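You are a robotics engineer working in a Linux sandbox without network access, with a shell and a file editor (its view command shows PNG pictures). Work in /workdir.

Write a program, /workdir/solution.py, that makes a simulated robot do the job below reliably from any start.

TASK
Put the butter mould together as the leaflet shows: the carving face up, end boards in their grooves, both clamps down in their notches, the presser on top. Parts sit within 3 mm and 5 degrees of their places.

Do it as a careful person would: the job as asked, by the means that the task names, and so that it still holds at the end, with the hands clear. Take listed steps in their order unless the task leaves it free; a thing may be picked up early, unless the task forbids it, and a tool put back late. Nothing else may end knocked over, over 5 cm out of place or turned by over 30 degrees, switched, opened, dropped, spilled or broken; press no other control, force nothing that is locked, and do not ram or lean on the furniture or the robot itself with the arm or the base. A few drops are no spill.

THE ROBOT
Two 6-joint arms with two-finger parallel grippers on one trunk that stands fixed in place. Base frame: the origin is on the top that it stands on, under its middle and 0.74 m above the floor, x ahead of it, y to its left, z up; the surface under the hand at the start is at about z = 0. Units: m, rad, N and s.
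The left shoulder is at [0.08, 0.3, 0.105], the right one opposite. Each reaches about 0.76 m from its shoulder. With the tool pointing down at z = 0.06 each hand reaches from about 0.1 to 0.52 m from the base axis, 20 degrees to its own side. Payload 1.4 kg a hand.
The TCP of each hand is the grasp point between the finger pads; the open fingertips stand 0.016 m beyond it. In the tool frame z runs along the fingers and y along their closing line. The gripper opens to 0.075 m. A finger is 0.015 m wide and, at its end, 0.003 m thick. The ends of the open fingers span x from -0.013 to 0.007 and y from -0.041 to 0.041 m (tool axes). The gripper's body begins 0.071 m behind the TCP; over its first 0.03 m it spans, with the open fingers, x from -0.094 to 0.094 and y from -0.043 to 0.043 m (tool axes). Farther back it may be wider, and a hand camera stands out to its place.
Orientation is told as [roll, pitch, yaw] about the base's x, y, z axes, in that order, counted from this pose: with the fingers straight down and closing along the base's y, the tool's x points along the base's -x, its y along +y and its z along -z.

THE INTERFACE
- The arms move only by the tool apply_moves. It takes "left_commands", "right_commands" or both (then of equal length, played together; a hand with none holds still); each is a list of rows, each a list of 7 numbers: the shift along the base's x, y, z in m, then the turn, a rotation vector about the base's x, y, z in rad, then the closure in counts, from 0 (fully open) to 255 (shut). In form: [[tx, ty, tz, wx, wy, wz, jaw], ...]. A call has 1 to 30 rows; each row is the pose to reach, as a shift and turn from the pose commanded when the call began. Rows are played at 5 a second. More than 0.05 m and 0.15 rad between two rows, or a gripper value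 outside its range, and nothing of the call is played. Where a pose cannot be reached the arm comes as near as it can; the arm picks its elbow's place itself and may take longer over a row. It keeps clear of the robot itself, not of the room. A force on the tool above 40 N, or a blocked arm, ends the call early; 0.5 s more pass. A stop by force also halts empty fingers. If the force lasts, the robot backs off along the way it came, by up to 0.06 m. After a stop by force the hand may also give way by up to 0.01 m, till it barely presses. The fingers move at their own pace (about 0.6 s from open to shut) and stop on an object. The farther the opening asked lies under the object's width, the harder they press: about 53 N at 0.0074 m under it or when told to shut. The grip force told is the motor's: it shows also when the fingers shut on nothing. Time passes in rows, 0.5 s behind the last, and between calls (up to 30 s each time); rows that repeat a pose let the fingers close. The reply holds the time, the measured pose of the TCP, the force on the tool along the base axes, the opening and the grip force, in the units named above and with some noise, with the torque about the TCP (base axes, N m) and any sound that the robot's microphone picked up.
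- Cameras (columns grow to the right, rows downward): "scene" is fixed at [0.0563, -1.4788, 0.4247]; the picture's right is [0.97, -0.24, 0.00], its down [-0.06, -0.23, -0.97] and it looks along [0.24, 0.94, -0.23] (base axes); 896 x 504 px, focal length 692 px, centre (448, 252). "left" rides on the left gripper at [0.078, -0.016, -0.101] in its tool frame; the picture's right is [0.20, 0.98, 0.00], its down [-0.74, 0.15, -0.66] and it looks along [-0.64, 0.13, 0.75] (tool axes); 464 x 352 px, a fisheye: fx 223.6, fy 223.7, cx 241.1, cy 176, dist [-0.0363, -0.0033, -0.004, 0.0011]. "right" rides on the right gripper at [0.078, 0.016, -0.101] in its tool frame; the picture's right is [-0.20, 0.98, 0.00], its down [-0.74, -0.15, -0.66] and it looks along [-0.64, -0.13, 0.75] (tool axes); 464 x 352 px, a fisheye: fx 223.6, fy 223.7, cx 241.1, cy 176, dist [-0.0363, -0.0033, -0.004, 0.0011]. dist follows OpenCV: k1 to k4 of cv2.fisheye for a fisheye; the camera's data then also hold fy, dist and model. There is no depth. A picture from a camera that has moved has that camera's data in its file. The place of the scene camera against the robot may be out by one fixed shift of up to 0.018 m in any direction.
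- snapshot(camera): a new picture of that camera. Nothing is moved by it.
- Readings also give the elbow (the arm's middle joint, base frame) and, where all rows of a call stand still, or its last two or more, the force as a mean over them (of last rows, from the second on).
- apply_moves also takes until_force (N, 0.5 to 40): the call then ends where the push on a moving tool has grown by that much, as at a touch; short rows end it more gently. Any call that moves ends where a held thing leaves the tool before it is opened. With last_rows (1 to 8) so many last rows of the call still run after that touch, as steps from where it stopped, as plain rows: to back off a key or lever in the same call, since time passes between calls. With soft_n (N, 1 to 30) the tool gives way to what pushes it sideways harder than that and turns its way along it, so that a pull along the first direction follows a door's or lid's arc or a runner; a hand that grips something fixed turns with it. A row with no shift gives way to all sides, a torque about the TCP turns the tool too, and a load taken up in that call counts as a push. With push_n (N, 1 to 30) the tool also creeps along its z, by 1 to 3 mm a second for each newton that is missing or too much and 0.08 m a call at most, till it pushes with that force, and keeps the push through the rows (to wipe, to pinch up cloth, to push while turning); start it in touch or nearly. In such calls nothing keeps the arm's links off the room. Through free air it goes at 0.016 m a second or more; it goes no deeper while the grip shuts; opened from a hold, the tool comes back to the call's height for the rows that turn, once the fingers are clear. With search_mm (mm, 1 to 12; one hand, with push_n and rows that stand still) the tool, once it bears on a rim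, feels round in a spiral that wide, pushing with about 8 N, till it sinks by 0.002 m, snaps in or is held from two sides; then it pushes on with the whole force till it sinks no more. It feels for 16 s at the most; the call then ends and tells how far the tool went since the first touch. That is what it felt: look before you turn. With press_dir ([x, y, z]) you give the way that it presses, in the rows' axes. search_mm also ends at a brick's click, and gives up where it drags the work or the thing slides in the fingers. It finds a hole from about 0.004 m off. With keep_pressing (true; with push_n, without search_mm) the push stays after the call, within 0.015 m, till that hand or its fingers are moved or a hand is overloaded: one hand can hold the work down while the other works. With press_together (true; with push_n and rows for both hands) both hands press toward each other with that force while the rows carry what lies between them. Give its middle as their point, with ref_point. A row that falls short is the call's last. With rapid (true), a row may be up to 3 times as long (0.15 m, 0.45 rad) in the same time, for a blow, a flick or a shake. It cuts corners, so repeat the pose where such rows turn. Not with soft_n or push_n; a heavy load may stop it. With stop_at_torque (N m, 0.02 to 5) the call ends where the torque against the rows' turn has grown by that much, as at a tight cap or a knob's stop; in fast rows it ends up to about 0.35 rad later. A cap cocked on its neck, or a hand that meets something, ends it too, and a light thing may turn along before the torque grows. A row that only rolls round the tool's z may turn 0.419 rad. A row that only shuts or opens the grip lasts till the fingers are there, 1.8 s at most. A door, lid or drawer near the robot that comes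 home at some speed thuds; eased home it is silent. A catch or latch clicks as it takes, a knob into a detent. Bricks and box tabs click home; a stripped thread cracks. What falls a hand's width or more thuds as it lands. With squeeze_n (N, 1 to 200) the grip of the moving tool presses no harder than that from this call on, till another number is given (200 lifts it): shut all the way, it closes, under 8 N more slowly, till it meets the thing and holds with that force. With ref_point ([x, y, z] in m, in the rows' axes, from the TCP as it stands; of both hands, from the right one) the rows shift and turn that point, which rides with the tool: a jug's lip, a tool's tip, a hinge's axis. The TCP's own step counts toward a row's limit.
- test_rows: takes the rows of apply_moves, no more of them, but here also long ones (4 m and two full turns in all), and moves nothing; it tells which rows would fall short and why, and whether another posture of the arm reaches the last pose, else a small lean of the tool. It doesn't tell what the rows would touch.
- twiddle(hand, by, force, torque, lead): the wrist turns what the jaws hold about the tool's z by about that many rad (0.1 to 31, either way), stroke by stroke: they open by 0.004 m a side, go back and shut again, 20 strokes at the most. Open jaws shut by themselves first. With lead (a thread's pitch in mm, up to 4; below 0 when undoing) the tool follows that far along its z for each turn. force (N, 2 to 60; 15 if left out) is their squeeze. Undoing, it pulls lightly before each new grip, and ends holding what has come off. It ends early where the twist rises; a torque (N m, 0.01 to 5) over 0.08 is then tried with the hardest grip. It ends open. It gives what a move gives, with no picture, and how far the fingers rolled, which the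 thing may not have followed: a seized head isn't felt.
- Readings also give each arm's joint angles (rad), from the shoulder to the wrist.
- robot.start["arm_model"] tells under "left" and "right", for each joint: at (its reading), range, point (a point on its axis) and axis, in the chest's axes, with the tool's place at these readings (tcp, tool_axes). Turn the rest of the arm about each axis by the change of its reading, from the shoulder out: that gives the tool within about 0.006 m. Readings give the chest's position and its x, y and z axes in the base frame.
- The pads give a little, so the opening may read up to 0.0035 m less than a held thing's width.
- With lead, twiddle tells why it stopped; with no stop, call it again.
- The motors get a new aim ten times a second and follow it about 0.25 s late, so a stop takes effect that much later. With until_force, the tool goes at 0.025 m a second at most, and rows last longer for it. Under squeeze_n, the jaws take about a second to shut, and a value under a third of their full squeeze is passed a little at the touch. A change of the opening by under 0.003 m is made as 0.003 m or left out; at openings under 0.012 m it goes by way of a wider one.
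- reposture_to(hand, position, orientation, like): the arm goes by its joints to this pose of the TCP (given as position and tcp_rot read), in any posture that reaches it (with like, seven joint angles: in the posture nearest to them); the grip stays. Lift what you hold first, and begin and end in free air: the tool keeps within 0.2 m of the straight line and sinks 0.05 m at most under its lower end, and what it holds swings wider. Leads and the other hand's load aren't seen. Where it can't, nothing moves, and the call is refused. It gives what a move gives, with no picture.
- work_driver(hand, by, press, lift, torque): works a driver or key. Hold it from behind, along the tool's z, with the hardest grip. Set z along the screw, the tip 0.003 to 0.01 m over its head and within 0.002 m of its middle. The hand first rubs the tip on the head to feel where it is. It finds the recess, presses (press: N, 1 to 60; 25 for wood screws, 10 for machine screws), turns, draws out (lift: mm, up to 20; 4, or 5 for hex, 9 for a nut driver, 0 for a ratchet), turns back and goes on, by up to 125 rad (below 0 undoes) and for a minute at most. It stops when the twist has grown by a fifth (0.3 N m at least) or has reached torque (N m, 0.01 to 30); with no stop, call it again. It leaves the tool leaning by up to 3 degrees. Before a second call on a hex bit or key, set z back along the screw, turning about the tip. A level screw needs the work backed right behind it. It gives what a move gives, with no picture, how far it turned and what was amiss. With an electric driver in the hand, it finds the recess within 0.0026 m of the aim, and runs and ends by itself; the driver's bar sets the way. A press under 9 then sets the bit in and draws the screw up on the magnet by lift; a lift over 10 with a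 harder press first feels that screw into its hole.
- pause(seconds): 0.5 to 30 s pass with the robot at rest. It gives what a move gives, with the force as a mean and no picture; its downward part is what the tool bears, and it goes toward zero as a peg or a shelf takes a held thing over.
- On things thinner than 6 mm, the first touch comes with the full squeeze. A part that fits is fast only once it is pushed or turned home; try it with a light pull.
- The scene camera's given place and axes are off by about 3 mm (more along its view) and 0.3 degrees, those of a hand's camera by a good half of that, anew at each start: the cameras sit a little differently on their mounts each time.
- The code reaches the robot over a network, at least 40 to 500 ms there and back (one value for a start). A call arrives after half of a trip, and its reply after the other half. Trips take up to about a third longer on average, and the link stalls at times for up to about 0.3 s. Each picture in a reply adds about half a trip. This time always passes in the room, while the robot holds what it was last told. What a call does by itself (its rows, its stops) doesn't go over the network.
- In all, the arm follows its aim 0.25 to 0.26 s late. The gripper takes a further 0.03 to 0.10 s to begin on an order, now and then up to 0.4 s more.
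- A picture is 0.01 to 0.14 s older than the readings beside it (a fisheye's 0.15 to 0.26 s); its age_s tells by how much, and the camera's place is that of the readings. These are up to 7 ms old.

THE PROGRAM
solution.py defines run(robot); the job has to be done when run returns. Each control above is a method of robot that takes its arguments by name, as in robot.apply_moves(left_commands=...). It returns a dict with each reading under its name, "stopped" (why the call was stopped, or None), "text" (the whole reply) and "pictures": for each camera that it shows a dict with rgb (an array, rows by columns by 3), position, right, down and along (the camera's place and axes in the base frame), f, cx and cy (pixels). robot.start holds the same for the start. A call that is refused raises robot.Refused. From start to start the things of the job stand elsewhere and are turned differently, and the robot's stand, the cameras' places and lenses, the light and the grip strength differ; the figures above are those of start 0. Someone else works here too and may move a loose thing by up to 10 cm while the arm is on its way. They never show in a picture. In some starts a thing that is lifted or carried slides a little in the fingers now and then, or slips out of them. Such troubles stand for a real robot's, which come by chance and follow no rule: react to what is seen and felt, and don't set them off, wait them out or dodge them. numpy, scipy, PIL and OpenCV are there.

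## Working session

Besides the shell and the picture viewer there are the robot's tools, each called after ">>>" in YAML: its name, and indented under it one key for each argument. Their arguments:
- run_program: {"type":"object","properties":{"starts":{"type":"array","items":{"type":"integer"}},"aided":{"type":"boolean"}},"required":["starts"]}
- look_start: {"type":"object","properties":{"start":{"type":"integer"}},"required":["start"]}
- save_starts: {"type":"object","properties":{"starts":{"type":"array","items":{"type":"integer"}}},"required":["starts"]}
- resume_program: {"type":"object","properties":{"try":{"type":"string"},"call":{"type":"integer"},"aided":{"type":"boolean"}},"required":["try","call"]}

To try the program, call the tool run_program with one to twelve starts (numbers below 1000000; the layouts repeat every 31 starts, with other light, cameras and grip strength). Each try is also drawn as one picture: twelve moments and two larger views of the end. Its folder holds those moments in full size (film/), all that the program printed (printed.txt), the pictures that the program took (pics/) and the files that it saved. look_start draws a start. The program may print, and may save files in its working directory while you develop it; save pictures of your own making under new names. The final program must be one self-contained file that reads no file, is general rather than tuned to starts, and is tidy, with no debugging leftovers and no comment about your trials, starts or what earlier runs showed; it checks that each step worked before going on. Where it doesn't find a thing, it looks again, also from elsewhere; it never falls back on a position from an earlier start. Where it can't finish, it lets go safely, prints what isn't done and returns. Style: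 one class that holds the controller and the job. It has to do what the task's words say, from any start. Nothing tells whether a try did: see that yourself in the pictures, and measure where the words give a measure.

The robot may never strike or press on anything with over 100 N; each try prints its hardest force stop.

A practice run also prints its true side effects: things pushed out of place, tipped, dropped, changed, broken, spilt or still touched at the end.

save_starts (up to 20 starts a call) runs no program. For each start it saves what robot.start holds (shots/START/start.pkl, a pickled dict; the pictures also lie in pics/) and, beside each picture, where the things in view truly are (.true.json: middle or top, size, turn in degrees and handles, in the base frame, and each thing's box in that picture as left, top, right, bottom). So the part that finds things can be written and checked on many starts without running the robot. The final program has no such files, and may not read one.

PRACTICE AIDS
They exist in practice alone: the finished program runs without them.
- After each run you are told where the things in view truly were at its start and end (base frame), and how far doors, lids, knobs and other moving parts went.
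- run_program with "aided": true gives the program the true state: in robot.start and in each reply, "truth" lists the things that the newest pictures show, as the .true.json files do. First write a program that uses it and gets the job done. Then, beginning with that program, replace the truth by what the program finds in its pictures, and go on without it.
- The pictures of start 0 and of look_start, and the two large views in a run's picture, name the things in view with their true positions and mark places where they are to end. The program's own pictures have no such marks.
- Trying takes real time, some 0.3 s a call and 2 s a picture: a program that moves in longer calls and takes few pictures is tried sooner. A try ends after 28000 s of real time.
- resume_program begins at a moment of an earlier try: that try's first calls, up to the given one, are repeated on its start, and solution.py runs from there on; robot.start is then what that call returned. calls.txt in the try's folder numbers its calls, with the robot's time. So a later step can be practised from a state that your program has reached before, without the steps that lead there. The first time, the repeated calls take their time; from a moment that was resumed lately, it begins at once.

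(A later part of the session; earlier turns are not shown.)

>>> run_program:
  starts: [134,135,136,137,138,139,140,141,142,143]

```text
start 134: the program ran to its end; ended at 636 s after 259 calls; force stops 0; side effects: none; picture: runs/024_start134/film.png
truly, at the start (base frame, m): butter mould base middle [0.247, 0.219, 0.014], turned 28.0 degrees; grooved mould side middle [0.27, 0.549, 0.042], turned 86.0 degrees; mould end board middle [0.423, 0.598, 0.037], turned -94.0 degrees; mould clamp middle [0.23, -0.119, 0.034], turned -90.0 degrees; grooved mould side middle [0.34, 0.545, 0.042], turned 86.0 degrees; mould end board middle [0.416, 0.482, 0.037], turned -94.0 degrees; mould clamp middle [0.23, -0.251, 0.034], turned -90.0 degrees; carved print plate middle [0.322, -0.051, 0.016], turned 20.0 degrees; butter presser middle [0.408, -0.185, 0.038], turned -90.0 degrees; mould presser board middle [0.33, -0.185, 0.008], turned -90.0 degrees; butter mould leaflet middle [0.577, -0.26, 0.133], turned -90.0 degrees; small blue t-shirt middle [0.275, -0.445, 0.035], its own corners (two of the hem, then the upper outer ends) [[0.208, -0.445, 0.002], [0.263, -0.442, 0.002], [0.309, -0.54, 0.001], [0.221, -0.368, 0.001]], the middle of its top edge [0.38, -0.457, 0.004], 21% lying open; mould side board middle [0.365, 0.543, 0.009], turned -94.0 degrees
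truly, at the end (base frame, m): butter mould base middle [0.193, 0.067, 0.014], turned 16.0 degrees; grooved mould side middle [0.184, 0.1, 0.046], turned -164.0 degrees; mould end board middle [0.251, 0.084, 0.051], turned 106.0 degrees; mould clamp middle [0.268, 0.088, 0.068], turned -74.0 degrees; grooved mould side middle [0.203, 0.034, 0.046], turned 16.0 degrees; mould clamp middle [0.118, 0.046, 0.068], turned -74.0 degrees; butter presser middle [0.193, 0.068, 0.098], turned 16.0 degrees; small blue t-shirt middle [0.275, -0.445, 0.035], its own corners (two of the hem, then the upper outer ends) [[0.208, -0.445, 0.002], [0.263, -0.442, 0.002], [0.309, -0.54, 0.001], [0.221, -0.368, 0.001]], the middle of its top edge [0.38, -0.457, 0.004], 21% lying open; mould side board middle [0.364, 0.543, 0.009], turned -94.0 degrees; mould presser board middle [0.33, -0.185, 0.008], turned -90.0 degrees; butter mould leaflet middle [0.577, -0.26, 0.133], turned -90.0 degrees
The butter mould is together.

start 135: the program ran to its end; ended at 566 s after 250 calls; force stops 0; side effects: none; picture: runs/024_start135/film.png
truly, at the start (base frame, m): butter mould base middle [0.252, -0.078, 0.014], turned 162.0 degrees; grooved mould side middle [0.222, 0.243, 0.042], turned 115.0 degrees; mould end board middle [0.332, 0.36, 0.037], turned -65.0 degrees; mould clamp middle [0.18, -0.369, 0.034], turned -90.0 degrees; grooved mould side middle [0.285, 0.273, 0.042], turned 115.0 degrees; mould end board middle [0.382, 0.255, 0.037], turned -65.0 degrees; mould clamp middle [0.18, -0.501, 0.034], turned -90.0 degrees; carved print plate middle [0.316, -0.508, 0.016], turned 128.0 degrees; butter presser middle [0.278, -0.293, 0.037], turned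 -149.0 degrees; mould side board middle [0.307, 0.284, 0.009], turned -65.0 degrees; mould presser board middle [0.28, -0.435, 0.008], turned -90.0 degrees; butter mould leaflet middle [0.527, -0.51, 0.133], turned -90.0 degrees; linen napkin middle [0.831, -0.212, 0.14], its own corners [[0.673, -0.367, 0.141], [0.975, -0.369, 0.14], [0.983, -0.066, 0.142], [0.681, -0.063, 0.14]], 100% lying open; small blue t-shirt middle [0.225, -0.695, 0.035], its own corners (two of the hem, then the upper outer ends) [[0.158, -0.695, 0.002], [0.213, -0.692, 0.002], [0.259, -0.79, 0.001], [0.171, -0.618, 0.001]], the middle of its top edge [0.33, -0.707, 0.004], 21% lying open
truly, at the end (base frame, m): butter mould base middle [0.204, -0.038, 0.014], turned -179.0 degrees; grooved mould side middle [0.203, -0.003, 0.046], turned -179.0 degrees; mould end board middle [0.264, -0.037, 0.051], turned -89.0 degrees; mould clamp middle [0.282, -0.036, 0.068], turned 91.0 degrees; grooved mould side middle [0.205, -0.073, 0.046], turned 1.0 degrees; mould end board middle [0.144, -0.039, 0.051], turned -89.0 degrees; mould clamp middle [0.126, -0.04, 0.068], turned 91.0 degrees; carved print plate middle [0.204, -0.038, 0.03], turned -179.0 degrees; butter presser middle [0.205, -0.037, 0.098], turned -179.0 degrees; mould presser board middle [0.28, -0.435, 0.008], turned -90.0 degrees; mould side board middle [0.308, 0.284, 0.009], turned -65.0 degrees; butter mould leaflet middle [0.527, -0.51, 0.133], turned -90.0 degrees; small blue t-shirt middle [0.225, -0.695, 0.035], its own corners (two of the hem, then the upper outer ends) [[0.158, -0.695, 0.002], [0.213, -0.692, 0.002], [0.259, -0.79, 0.001], [0.171, -0.618, 0.001]], the middle of its top edge [0.33, -0.707, 0.004],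 21% lying open
Trying again, as the plate is not where it was
The butter mould is together.

start 136: the program ran to its end; ended at 582 s after 256 calls; force stops 0; side effects: none; picture: runs/024_start136/film.png
truly, at the start (base frame, m): butter mould base middle [0.3, -0.163, 0.014], turned -97.0 degrees; grooved mould side middle [0.309, 0.251, 0.042], turned 88.0 degrees; mould end board middle [0.462, 0.303, 0.037], turned -92.0 degrees; mould clamp middle [0.28, -0.369, 0.034], turned -90.0 degrees; grooved mould side middle [0.379, 0.248, 0.042], turned 88.0 degrees; mould end board middle [0.457, 0.187, 0.037], turned -92.0 degrees; mould clamp middle [0.28, -0.501, 0.034], turned -90.0 degrees; carved print plate middle [0.355, -0.435, 0.016], turned -90.0 degrees; butter presser middle [0.458, -0.435, 0.038], turned -90.0 degrees; mould side board middle [0.404, 0.247, 0.009], turned -92.0 degrees; mould presser board middle [0.38, -0.435, 0.008], turned -90.0 degrees; butter mould leaflet middle [0.627, -0.51, 0.133], turned -90.0 degrees; small blue t-shirt middle [0.325, -0.695, 0.035], its own corners (two of the hem, then the upper outer ends) [[0.258, -0.695, 0.002], [0.313, -0.692, 0.002], [0.359, -0.79, 0.001], [0.271, -0.618, 0.001]], the middle of its top edge [0.43, -0.707, 0.004], 21% lying open
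truly, at the end (base frame, m): butter mould base middle [0.193, -0.064, 0.014], turned -1.0 degrees; grooved mould side middle [0.193, -0.098, 0.046], turned -1.0 degrees; mould end board middle [0.133, -0.063, 0.051], turned 89.0 degrees; mould clamp middle [0.116, -0.062, 0.068], turned 89.0 degrees; grooved mould side middle [0.194, -0.029, 0.046], turned 179.0 degrees; mould end board middle [0.254, -0.066, 0.051], turned -91.0 degrees; mould clamp middle [0.272, -0.066, 0.068], turned 89.0 degrees; carved print plate middle [0.193, -0.064, 0.03], turned -1.0 degrees; butter presser middle [0.194, -0.063, 0.098], turned -1.0 degrees; mould presser board middle [0.38, -0.435, 0.008], turned -90.0 degrees; mould side board middle [0.401, 0.247, 0.009], turned -93.0 degrees; small blue t-shirt middle [0.325, -0.695, 0.035], its own corners (two of the hem, then the upper outer ends) [[0.258, -0.695, 0.002], [0.313, -0.692, 0.002], [0.359, -0.79, 0.001], [0.271, -0.618, 0.001]], the middle of its top edge [0.43, -0.707, 0.004], 21% lying open; butter mould leaflet middle [0.627, -0.51, 0.133], turned -90.0 degrees
Trying again, as the plate is not where it was
The butter mould is together.

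start 137: the program ran to its end; ended at 602 s after 247 calls; force stops 0; side effects: none; picture: runs/024_start137/film.png
truly, at the start (base frame, m): butter mould base middle [0.178, -0.096, 0.014], turned 61.0 degrees; grooved mould side middle [0.251, 0.253, 0.042], turned 108.0 degrees; mould end board middle [0.376, 0.354, 0.037], turned -72.0 degrees; mould clamp middle [0.23, -0.369, 0.034], turned -90.0 degrees; grooved mould side middle [0.318, 0.274, 0.042], turned 108.0 degrees; mould end board middle [0.411, 0.244, 0.037], turned -72.0 degrees; mould clamp middle [0.23, -0.501, 0.034], turned -90.0 degrees; carved print plate middle [0.304, -0.394, 0.016], turned 68.0 degrees; butter presser middle [0.408, -0.435, 0.038], turned -90.0 degrees; mould side board middle [0.341, 0.282, 0.009], turned -72.0 degrees; mould presser board middle [0.33, -0.435, 0.008], turned -90.0 degrees; butter mould leaflet middle [0.577, -0.51, 0.133], turned -90.0 degrees; small blue t-shirt middle [0.275, -0.695, 0.035], its own corners (two of the hem, then the upper outer ends) [[0.208, -0.695, 0.002], [0.263, -0.692, 0.002], [0.309, -0.79, 0.001], [0.221, -0.618, 0.001]], the middle of its top edge [0.38, -0.707, 0.004], 21% lying open
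truly, at the end (base frame, m): butter mould base middle [0.203, -0.03, 0.014], turned 30.0 degrees; grooved mould side middle [0.22, -0.059, 0.046], turned 30.0 degrees; mould end board middle [0.151, -0.06, 0.051], turned 121.0 degrees; mould clamp middle [0.27, 0.01, 0.068], turned 120.0 degrees; grooved mould side middle [0.185, 0.0, 0.046], turned -150.0 degrees; mould end board middle [0.255, 0.001, 0.051], turned -59.0 degrees; mould clamp middle [0.136, -0.069, 0.068], turned 120.0 degrees; carved print plate middle [0.203, -0.03, 0.03], turned -150.0 degrees; butter presser middle [0.203, -0.029, 0.098], turned 31.0 degrees; mould presser board middle [0.33, -0.435, 0.008], turned -90.0 degrees; mould side board middle [0.341, 0.282, 0.009], turned -72.0 degrees; small blue t-shirt middle [0.275, -0.695, 0.035], its own corners (two of the hem, then the upper outer ends) [[0.208, -0.695, 0.002], [0.263, -0.692, 0.002], [0.309, -0.79, 0.001], [0.221, -0.618, 0.001]], the middle of its top edge [0.38, -0.707, 0.004], 21% lying open; butter mould leaflet middle [0.577, -0.51, 0.133], turned -90.0 degrees
Trying again, as the plate lies otherwise than was thought
The butter mould is together.

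start 138: the program ran to its end; ended at 695 s after 270 calls; force stops 0; side effects: none; picture: runs/024_start138/film.png
truly, at the start (base frame, m): butter mould base middle [0.306, -0.131, 0.014], turned 79.0 degrees; grooved mould side middle [0.305, 0.271, 0.042], turned 77.0 degrees; mould end board middle [0.465, 0.293, 0.037], turned -103.0 degrees; mould clamp middle [0.28, -0.369, 0.034], turned -90.0 degrees; grooved mould side middle [0.373, 0.255, 0.042], turned 77.0 degrees; mould end board middle [0.438, 0.18, 0.037], turned -103.0 degrees; mould clamp middle [0.28, -0.501, 0.034], turned -90.0 degrees; carved print plate middle [0.366, -0.351, 0.016], turned 165.0 degrees; butter presser middle [0.461, -0.513, 0.038], turned 84.0 degrees; mould side board middle [0.398, 0.249, 0.009], turned -103.0 degrees; mould presser board middle [0.38, -0.435, 0.008], turned -90.0 degrees; butter mould leaflet middle [0.627, -0.51, 0.133], turned -90.0 degrees; small blue t-shirt middle [0.325, -0.695, 0.035], its own corners (two of the hem, then the upper outer ends) [[0.258, -0.695, 0.002], [0.313, -0.692, 0.002], [0.359, -0.79, 0.001], [0.271, -0.618, 0.001]], the middle of its top edge [0.43, -0.707, 0.004], 21% lying open
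truly, at the end (base frame, m): butter mould base middle [0.253, -0.019, 0.014], turned 32.0 degrees; grooved mould side middle [0.271, -0.048, 0.046], turned 32.0 degrees; mould end board middle [0.201, -0.051, 0.051], turned 122.0 degrees; mould clamp middle [0.319, 0.022, 0.068], turned -58.0 degrees; grooved mould side middle [0.234, 0.01, 0.046], turned -148.0 degrees; mould end board middle [0.304, 0.013, 0.051], turned -58.0 degrees; mould clamp middle [0.187, -0.06, 0.068], turned 122.0 degrees; carved print plate middle [0.253, -0.019, 0.03], turned -148.0 degrees; butter presser middle [0.254, -0.019, 0.098], turned -148.0 degrees; mould presser board middle [0.38, -0.435, 0.008], turned -90.0 degrees; mould side board middle [0.397, 0.249, 0.009], turned -103.0 degrees; small blue t-shirt middle [0.325, -0.695, 0.035], its own corners (two of the hem, then the upper outer ends) [[0.258, -0.695, 0.002], [0.313, -0.692, 0.002], [0.359, -0.79, 0.001], [0.271, -0.618, 0.001]], the middle of its top edge [0.43, -0.707, 0.004], 21% lying open; butter mould leaflet middle [0.627, -0.51, 0.133], turned -90.0 degrees
Trying again, as the base is not where it was
The butter mould is together.

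start 139: the program ran to its end; ended at 655 s after 284 calls; force stops 0; side effects: none; picture: runs/024_start139/film.png
truly, at the start (base frame, m): butter mould base middle [0.308, 0.221, 0.014], turned -25.0 degrees; grooved mould side middle [0.316, 0.502, 0.042], turned 89.0 degrees; mould end board middle [0.467, 0.556, 0.037], turned -91.0 degrees; mould clamp middle [0.278, -0.171, 0.034], turned -91.0 degrees; grooved mould side middle [0.386, 0.5, 0.042], turned 89.0 degrees; mould end board middle [0.464, 0.44, 0.037], turned -91.0 degrees; mould clamp middle [0.276, -0.303, 0.034], turned -91.0 degrees; carved print plate middle [0.375, -0.12, 0.016], turned 173.0 degrees; butter presser middle [0.419, -0.273, 0.038], turned 147.0 degrees; mould presser board middle [0.377, -0.239, 0.008], turned -91.0 degrees; butter mould leaflet middle [0.627, -0.31, 0.133], turned -90.0 degrees; small blue t-shirt middle [0.325, -0.495, 0.035], its own corners (two of the hem, then the upper outer ends) [[0.258, -0.495, 0.002], [0.313, -0.492, 0.002], [0.359, -0.59, 0.001], [0.271, -0.418, 0.001]], the middle of its top edge [0.43, -0.507, 0.004], 21% lying open; mould side board middle [0.411, 0.499, 0.009], turned -91.0 degrees
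truly, at the end (base frame, m): butter mould base middle [0.238, -0.003, 0.014], turned -145.0 degrees; grooved mould side middle [0.258, -0.031, 0.046], turned 35.0 degrees; mould end board middle [0.188, -0.037, 0.051], turned 125.0 degrees; mould clamp middle [0.174, -0.047, 0.068], turned -55.0 degrees; grooved mould side middle [0.218, 0.025, 0.046], turned -145.0 degrees; mould end board middle [0.287, 0.032, 0.051], turned 125.0 degrees; mould clamp middle [0.302, 0.042, 0.068], turned 125.0 degrees; carved print plate middle [0.238, -0.003, 0.03], turned 35.0 degrees; butter presser middle [0.238, -0.003, 0.098], turned -145.0 degrees; small blue t-shirt middle [0.325, -0.495, 0.035], its own corners (two of the hem, then the upper outer ends) [[0.258, -0.495, 0.002], [0.313, -0.492, 0.002], [0.359, -0.59, 0.001], [0.271, -0.418, 0.001]], the middle of its top edge [0.43, -0.507, 0.004], 21% lying open; mould side board middle [0.41, 0.499, 0.009], turned -91.0 degrees; mould presser board middle [0.377, -0.239, 0.008], turned -91.0 degrees; butter mould leaflet middle [0.627, -0.31, 0.133], turned -90.0 degrees
Trying again, as the plate does not enter its seat
Trying again, as the plate is not where it was
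The butter mould is together.

start 140: the program ran to its end; ended at 584 s after 240 calls; force stops 0; side effects: none; picture: runs/024_start140/film.png
truly, at the start (base frame, m): butter mould base middle [0.29, -0.111, 0.014], turned -21.0 degrees; grooved mould side middle [0.257, 0.24, 0.042], turned 88.0 degrees; mould end board middle [0.409, 0.293, 0.037], turned -92.0 degrees; mould clamp middle [0.23, -0.419, 0.034], turned -90.0 degrees; grooved mould side middle [0.327, 0.238, 0.042], turned 88.0 degrees; mould end board middle [0.405, 0.178, 0.037], turned -92.0 degrees; mould clamp middle [0.23, -0.551, 0.034], turned -90.0 degrees; carved print plate middle [0.339, -0.345, 0.015], turned -132.0 degrees; butter presser middle [0.408, -0.485, 0.038], turned -90.0 degrees; mould side board middle [0.352, 0.237, 0.009], turned -92.0 degrees; mould presser board middle [0.33, -0.485, 0.008], turned -90.0 degrees; butter mould leaflet middle [0.579, -0.551, 0.133], turned -90.0 degrees
truly, at the end (base frame, m): butter mould base middle [0.198, -0.034, 0.014], turned -3.0 degrees; grooved mould side middle [0.196, -0.069, 0.046], turned -2.0 degrees; mould end board middle [0.137, -0.032, 0.051], turned 87.0 degrees; mould clamp middle [0.12, -0.031, 0.068], turned 88.0 degrees; grooved mould side middle [0.199, 0.0, 0.046], turned 178.0 degrees; mould end board middle [0.258, -0.037, 0.051], turned -93.0 degrees; mould clamp middle [0.276, -0.038, 0.068], turned 88.0 degrees; carved print plate middle [0.198, -0.034, 0.03], turned 178.0 degrees; butter presser middle [0.198, -0.034, 0.098], turned -2.0 degrees; mould presser board middle [0.33, -0.485, 0.008], turned -90.0 degrees; mould side board middle [0.352, 0.237, 0.009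], turned -92.0 degrees; small blue t-shirt middle [0.275, -0.745, 0.035], its own corners (two of the hem, then the upper outer ends) [[0.208, -0.745, 0.002], [0.263, -0.742, 0.002], [0.309, -0.84, 0.001], [0.221, -0.668, 0.001]], the middle of its top edge [0.38, -0.757, 0.004], 21% lying open; butter mould leaflet middle [0.579, -0.551, 0.133], turned -90.0 degrees
Trying again, as the presser is not where it was
The butter mould is together.

start 141: the program ran to its end; ended at 596 s after 253 calls; force stops 0; side effects: none; picture: runs/024_start141/film.png
truly, at the start (base frame, m): butter mould base middle [0.308, -0.151, 0.014], turned -33.0 degrees; grooved mould side middle [0.295, 0.266, 0.042], turned 61.0 degrees; mould end board middle [0.454, 0.245, 0.037], turned -119.0 degrees; mould clamp middle [0.28, -0.369, 0.034], turned -90.0 degrees; grooved mould side middle [0.356, 0.232, 0.042], turned 61.0 degrees; mould end board middle [0.399, 0.143, 0.037], turned -119.0 degrees; mould clamp middle [0.28, -0.501, 0.034], turned -90.0 degrees; carved print plate middle [0.355, -0.435, 0.016], turned -90.0 degrees; butter presser middle [0.453, -0.501, 0.038], turned 75.0 degrees; mould side board middle [0.378, 0.22, 0.009], turned -119.0 degrees; small blue t-shirt middle [0.325, -0.695, 0.035], its own corners (two of the hem, then the upper outer ends) [[0.258, -0.695, 0.002], [0.313, -0.692, 0.002], [0.359, -0.79, 0.001], [0.271, -0.618, 0.001]], the middle of its top edge [0.43, -0.707, 0.004], 21% lying open; mould presser board middle [0.38, -0.435, 0.008], turned -90.0 degrees; welcome goods board middle [0.65, 0.33, -0.188], turned -90.0 degrees; butter mould leaflet middle [0.627, -0.51, 0.133], turned -90.0 degrees
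truly, at the end (base frame, m): butter mould base middle [0.193, -0.014, 0.014], turned -1.0 degrees; grooved mould side middle [0.194, 0.021, 0.046], turned 179.0 degrees; mould end board middle [0.253, -0.015, 0.051], turned 89.0 degrees; mould clamp middle [0.271, -0.015, 0.068], turned 89.0 degrees; grooved mould side middle [0.193, -0.048, 0.046], turned -1.0 degrees; mould end board middle [0.133, -0.012, 0.051], turned 89.0 degrees; mould clamp middle [0.115, -0.012, 0.068], turned 89.0 degrees; carved print plate middle [0.193, -0.014, 0.03], turned -1.0 degrees; butter presser middle [0.194, -0.013, 0.098], turned 179.0 degrees; mould presser board middle [0.38, -0.435, 0.008], turned -90.0 degrees; mould side board middle [0.378, 0.221, 0.009], turned -119.0 degrees; small blue t-shirt middle [0.325, -0.695, 0.035], its own corners (two of the hem, then the upper outer ends) [[0.258, -0.695, 0.002], [0.313, -0.692, 0.002], [0.359, -0.79, 0.001], [0.271, -0.618, 0.001]], the middle of its top edge [0.43, -0.707, 0.004], 21% lying open; butter mould leaflet middle [0.627, -0.51, 0.133], turned -90.0 degrees
The butter mould is together.

start 142: the program ran to its end; ended at 641 s after 276 calls; force stops 0; side effects: none; picture: runs/024_start142/film.png
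truly, at the start (base frame, m): butter mould base middle [0.304, -0.138, 0.014], turned -128.0 degrees; grooved mould side middle [0.326, 0.274, 0.042], turned 70.0 degrees; mould end board middle [0.487, 0.278, 0.037], turned -110.0 degrees; mould clamp middle [0.28, -0.369, 0.034], turned -90.0 degrees; grooved mould side middle [0.392, 0.251, 0.042], turned 70.0 degrees; mould end board middle [0.448, 0.169, 0.037], turned -110.0 degrees; mould clamp middle [0.28, -0.501, 0.034], turned -90.0 degrees; carved print plate middle [0.362, -0.509, 0.016], turned 93.0 degrees; butter presser middle [0.458, -0.435, 0.038], turned -90.0 degrees; mould side board middle [0.416, 0.242, 0.009], turned -110.0 degrees; mould presser board middle [0.38, -0.435, 0.008], turned -90.0 degrees; small blue t-shirt middle [0.325, -0.695, 0.035], its own corners (two of the hem, then the upper outer ends) [[0.258, -0.695, 0.002], [0.313, -0.692, 0.002], [0.359, -0.79, 0.001], [0.271, -0.618, 0.001]], the middle of its top edge [0.43, -0.707, 0.004], 21% lying open; butter mould leaflet middle [0.627, -0.51, 0.133], turned -90.0 degrees
truly, at the end (base frame, m): butter mould base middle [0.225, -0.02, 0.014], turned -151.0 degrees; grooved mould side middle [0.208, 0.011, 0.046], turned -151.0 degrees; mould end board middle [0.173, -0.049, 0.051], turned 119.0 degrees; mould clamp middle [0.293, 0.019, 0.068], turned 119.0 degrees; grooved mould side middle [0.242, -0.049, 0.046], turned 29.0 degrees; mould end board middle [0.278, 0.011, 0.051], turned 119.0 degrees; mould clamp middle [0.157, -0.058, 0.068], turned 119.0 degrees; carved print plate middle [0.225, -0.019, 0.03], turned -151.0 degrees; butter presser middle [0.226, -0.018, 0.098], turned 29.0 degrees; mould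 presser board middle [0.38, -0.435, 0.008], turned -90.0 degrees; mould side board middle [0.415, 0.243, 0.009], turned -110.0 degrees; small blue t-shirt middle [0.325, -0.695, 0.035], its own corners (two of the hem, then the upper outer ends) [[0.258, -0.695, 0.002], [0.313, -0.692, 0.002], [0.359, -0.79, 0.001], [0.271, -0.618, 0.001]], the middle of its top edge [0.43, -0.707, 0.004], 21% lying open; butter mould leaflet middle [0.627, -0.51, 0.133], turned -90.0 degrees
Trying again, as the base is not where it was
Trying again, as the presser slipped out of the right hand
The butter mould is together.

start 143: the program ran to its end; ended at 732 s after 291 calls; force stops 0; side effects: none; picture: runs/024_start143/film.png
truly, at the start (base frame, m): butter mould base middle [0.194, -0.079, 0.014], turned -42.0 degrees; grooved mould side middle [0.184, 0.264, 0.042], turned 91.0 degrees; mould end board middle [0.333, 0.324, 0.037], turned -89.0 degrees; mould clamp middle [0.18, -0.369, 0.034], turned -90.0 degrees; grooved mould side middle [0.254, 0.265, 0.042], turned 91.0 degrees; mould end board middle [0.335, 0.208, 0.037], turned -89.0 degrees; mould clamp middle [0.18, -0.501, 0.034], turned -90.0 degrees; carved print plate middle [0.253, -0.287, 0.015], turned 123.0 degrees; butter presser middle [0.367, -0.422, 0.038], turned 95.0 degrees; mould side board middle [0.279, 0.265, 0.009], turned -89.0 degrees; mould presser board middle [0.28, -0.435, 0.008], turned -90.0 degrees; butter mould leaflet middle [0.527, -0.51, 0.133], turned -90.0 degrees; linen napkin middle [0.831, -0.212, 0.14], its own corners [[0.673, -0.367, 0.141], [0.975, -0.369, 0.14], [0.983, -0.066, 0.142], [0.681, -0.063, 0.14]], 100% lying open; small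 blue t-shirt middle [0.225, -0.695, 0.035], its own corners (two of the hem, then the upper outer ends) [[0.158, -0.695, 0.002], [0.213, -0.692, 0.002], [0.259, -0.79, 0.001], [0.171, -0.618, 0.001]], the middle of its top edge [0.33, -0.707, 0.004], 21% lying open
truly, at the end (base frame, m): butter mould base middle [0.195, -0.078, 0.014], turned -42.0 degrees; grooved mould side middle [0.218, -0.053, 0.046], turned 138.0 degrees; mould end board middle [0.15, -0.039, 0.051], turned 48.0 degrees; mould clamp middle [0.137, -0.027, 0.068], turned 48.0 degrees; grooved mould side middle [0.172, -0.104, 0.046], turned -42.0 degrees; mould end board middle [0.239, -0.119, 0.051], turned -132.0 degrees; mould clamp middle [0.254, -0.131, 0.068], turned 48.0 degrees; butter presser middle [0.196, -0.078, 0.098], turned 138.0 degrees; mould presser board middle [0.28, -0.435, 0.008], turned -90.0 degrees; mould side board middle [0.277, 0.265, 0.009], turned -89.0 degrees; butter mould leaflet middle [0.527, -0.51, 0.133], turned -90.0 degrees; small blue t-shirt middle [0.225, -0.695, 0.035], its own corners (two of the hem, then the upper outer ends) [[0.158, -0.695, 0.002], [0.213, -0.692, 0.002], [0.259, -0.79, 0.001], [0.171, -0.618, 0.001]], the middle of its top edge [0.33, -0.707, 0.004], 21% lying open
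Trying again, as the side does not sit in its seat
Trying again, as the presser lies otherwise than was thought
The butter mould is together.
```

```bash
cd /workdir && cmp solution.py final_v2.py && echo same && ls runs | grep ^024 && ls runs/024_start134 runs/024_start134/film && cat lastpics.py
```

```text
same
024_start134
024_start135
024_start136
024_start137
024_start138
024_start139
024_start140
024_start141
024_start142
024_start143
runs/024_start134:
calls.txt
film
film.png
pics
printed.txt
solution.py

runs/024_start134/film:
00_0s.png
01_31s.png
02_81s.png
03_100s.png
04_131s.png
05_173s.png
06_221s.png
07_275s.png
08_350s.png
09_414s.png
10_518s.png
11_636s.png
import glob,cv2,sys,numpy as np
rows=[]
for run in sys.argv[2:]:
    fs=sorted(glob.glob(f'/workdir/runs/{run}/pics/*.png'))
    row=[]
    for i in eval(sys.argv[1]):
        im=cv2.imread(fs[i])[:256,20:460]; im=(255*(im/255.)**0.7).astype(np.uint8)
        cv2.putText(im,run[4:]+' '+fs[i].split('/')[-1],(5,15),0,0.45,(255,255,255),1,cv2.LINE_AA); row.append(im)
    rows.append(np.hstack(row))
cv2.imwrite('/workdir/v/a.png',np.vstack(rows))
```

View /workdir/runs/024_start134/film.png

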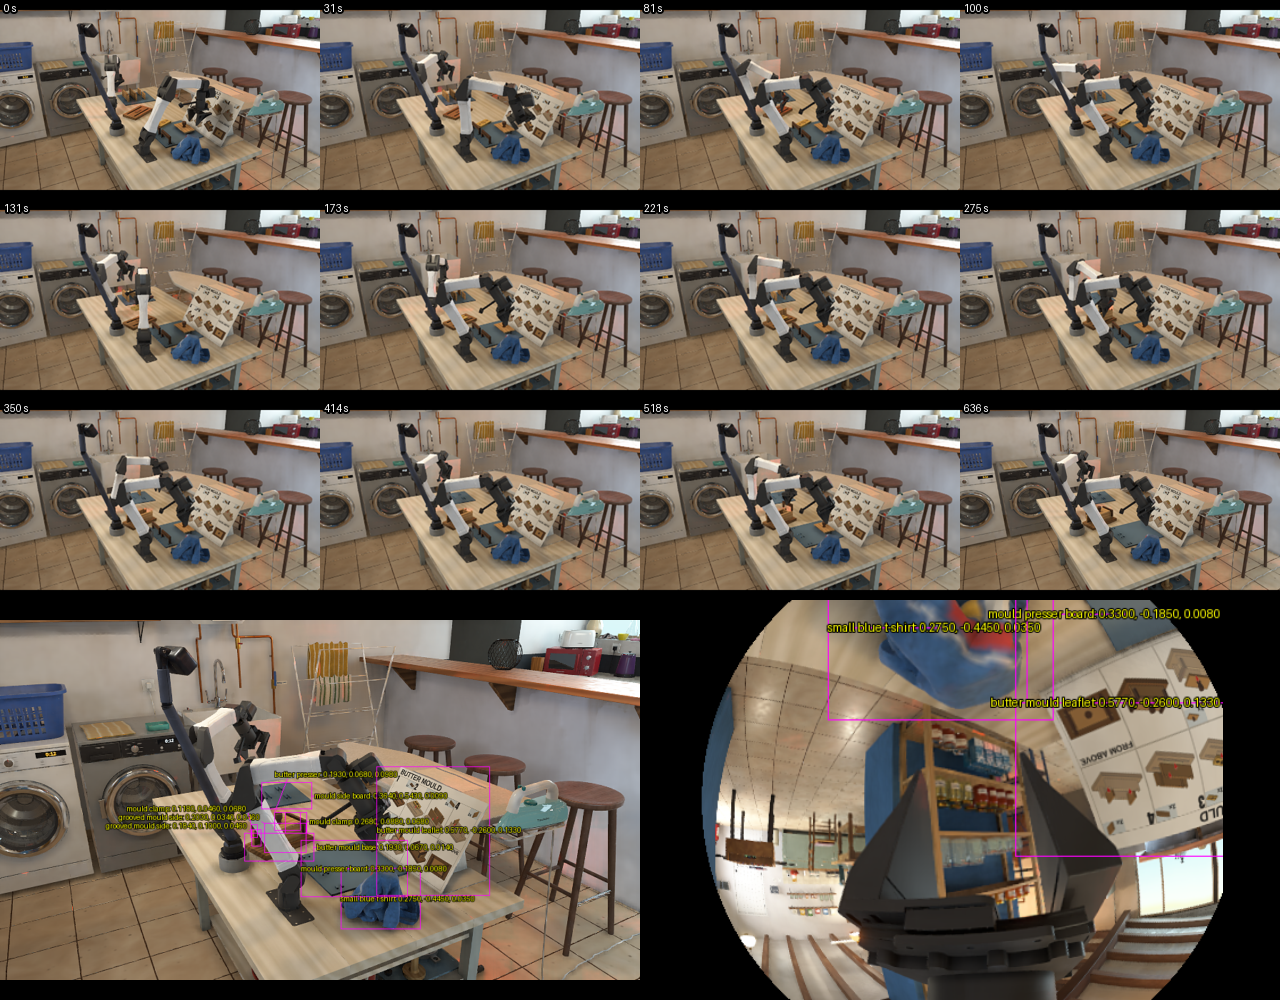

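```bash
cd /workdir && python3 lastpics.py '(-9,-7,-1)' 024_start134 024_start135 024_start136 024_start137 024_start138 && cp v/a.png v/a1.png && python3 lastpics.py '(-9,-7,-1)' 024_start139 024_start140 024_start141 024_start142 024_start143 && cp v/a.png v/a2.png; cat runs/024_start139/printed.txt | head -20
```

```text
Trying again, as the plate does not enter its seat
Trying again, as the plate is not where it was
The butter mould is together.
```

View /workdir/v/a1.png

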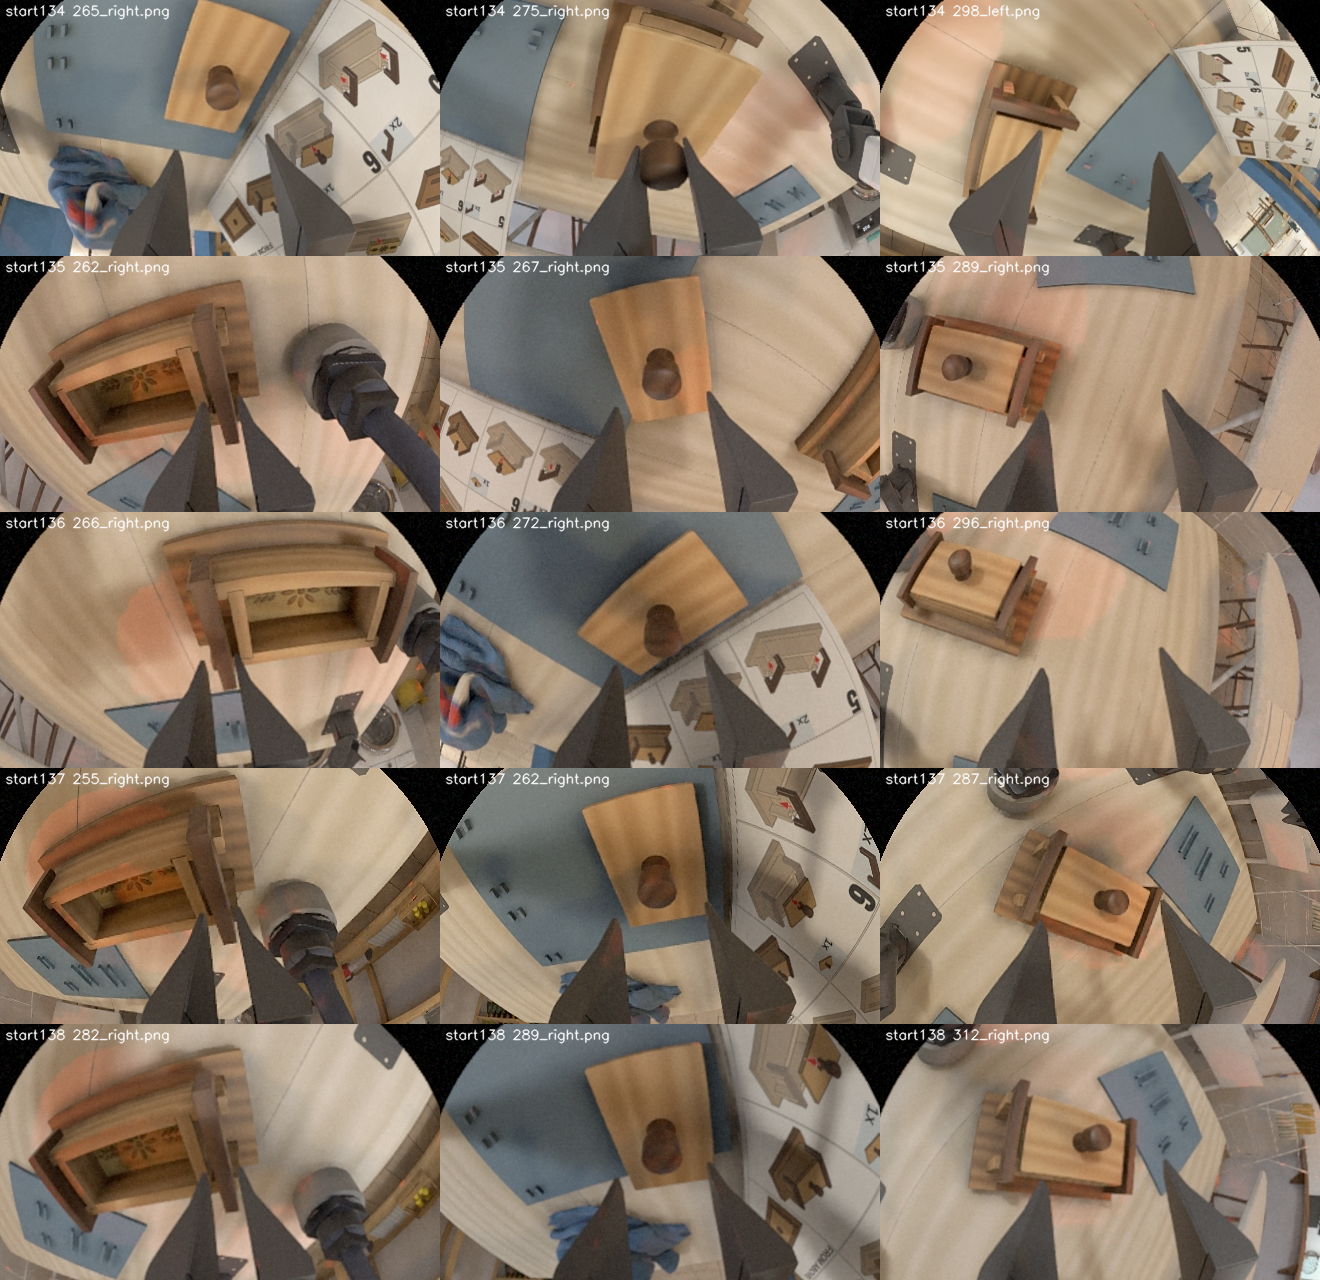

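View /workdir/v/a2.png

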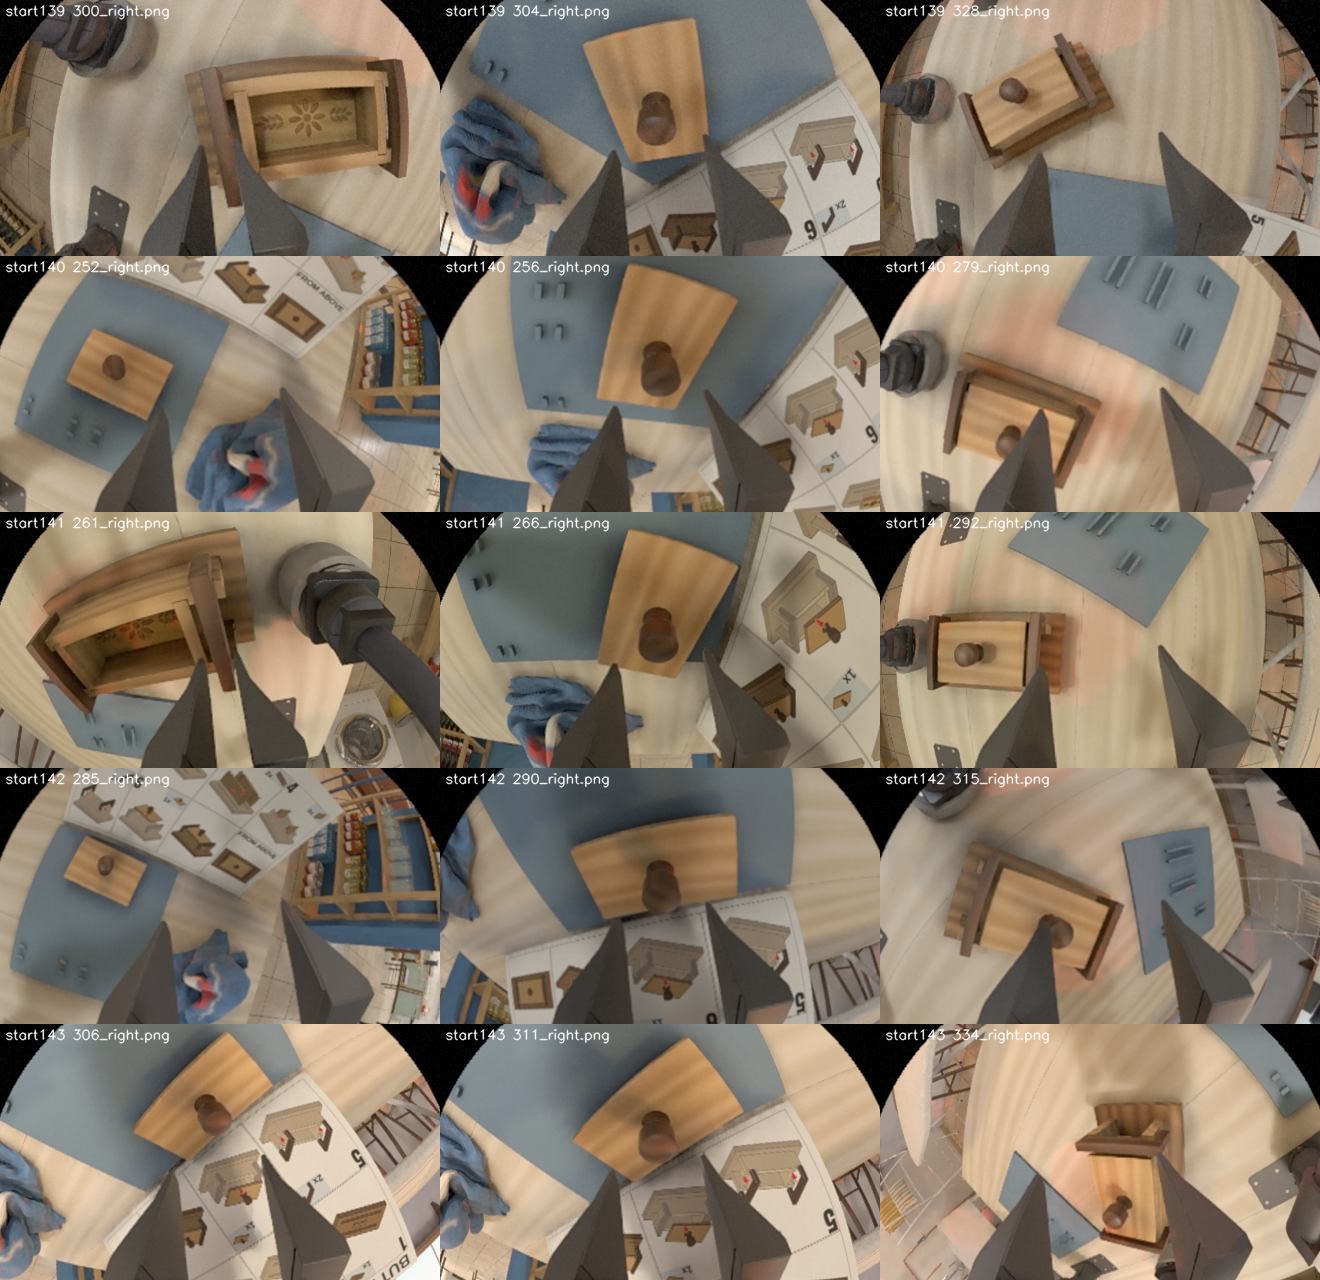

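```bash
cd /workdir && python3 lastpics.py '(-13,-12,-11)' 024_start134 024_start140 024_start142 024_start143 && cp v/a.png v/a1.png
cat > /tmp/sheet.py <<'E'
import glob,cv2,sys,numpy as np
run,a,b=sys.argv[1],int(sys.argv[2]),int(sys.argv[3])
fs=sorted(glob.glob(f'/workdir/runs/{run}/pics/*.png'))
fs=[f for f in fs if a<=int(f.split('/')[-1][:3])<=b and 'scene' not in f]
ims=[]
for f in fs:
    im=cv2.imread(f)[:256,40:440]; im=(255*(im/255.)**0.7).astype(np.uint8)
    cv2.putText(im,f.split('/')[-1],(5,15),0,0.45,(255,255,255),1,cv2.LINE_AA); ims.append(im)
while len(ims)%4: ims.append(ims[0]*0)
cv2.imwrite(sys.argv[4],np.vstack([np.hstack(ims[i:i+4]) for i in range(0,len(ims),4)]))
print(len(fs))
E
ls runs/024_start139/pics | tr '\n' ' '; echo; python3 /tmp/sheet.py 024_start139 36 95 v/a2.png
```

```text
000_left.json 000_left.png 000_right.json 000_right.png 000_scene.json 000_scene.png 010_left.json 010_left.png 016_right.json 016_right.png 022_right.json 022_right.png 027_left.json 027_left.png 030_left.json 030_left.png 041_left.json 041_left.png 045_left.json 045_left.png 049_right.json 049_right.png 052_right.json 052_right.png 054_right.json 054_right.png 062_right.json 062_right.png 064_right.json 064_right.png 071_right.json 071_right.png 076_right.json 076_right.png 081_right.json 081_right.png 086_right.json 086_right.png 095_right.json 095_right.png 098_right.json 098_right.png 100_right.json 100_right.png 103_right.json 103_right.png 110_right.json 110_right.png 112_right.json 112_right.png 115_right.json 115_right.png 119_right.json 119_right.png 122_right.json 122_right.png 126_left.json 126_left.png 128_left.json 128_left.png 135_left.json 135_left.png 137_left.json 137_left.png 143_left.json 143_left.png 147_left.json 147_left.png 150_left.json 150_left.png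 152_left.json 152_left.png 155_left.json 155_left.png 164_left.json 164_left.png 166_left.json 166_left.png 171_left.json 171_left.png 175_left.json 175_left.png 178_left.json 178_left.png 183_left.json 183_left.png 185_left.json 185_left.png 193_left.json 193_left.png 195_left.json 195_left.png 198_left.json 198_left.png 203_left.json 203_left.png 206_left.json 206_left.png 209_left.json 209_left.png 211_left.json 211_left.png 219_left.json 219_left.png 221_left.json 221_left.png 225_left.json 225_left.png 230_left.json 230_left.png 233_left.json 233_left.png 238_right.json 238_right.png 240_right.json 240_right.png 247_right.json 247_right.png 249_right.json 249_right.png 255_right.json 255_right.png 260_right.json 260_right.png 266_right.json 266_right.png 269_right.json 269_right.png 272_right.json 272_right.png 274_right.json 274_right.png 277_right.json 277_right.png 283_right.json 283_right.png 285_right.json 285_right.png 290_right.json 290_right.png 294_right.json 294_right.png 297_right.json 297_right.png 300_right.json 300_right.png 302_right.json 302_right.png 304_right.json 304_right.png 311_right.json 311_right.png 313_right.json 313_right.png 318_right.json 318_right.png 321_right.json 321_right.png 324_right.json 324_right.png 328_right.json 328_right.png 
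12
```

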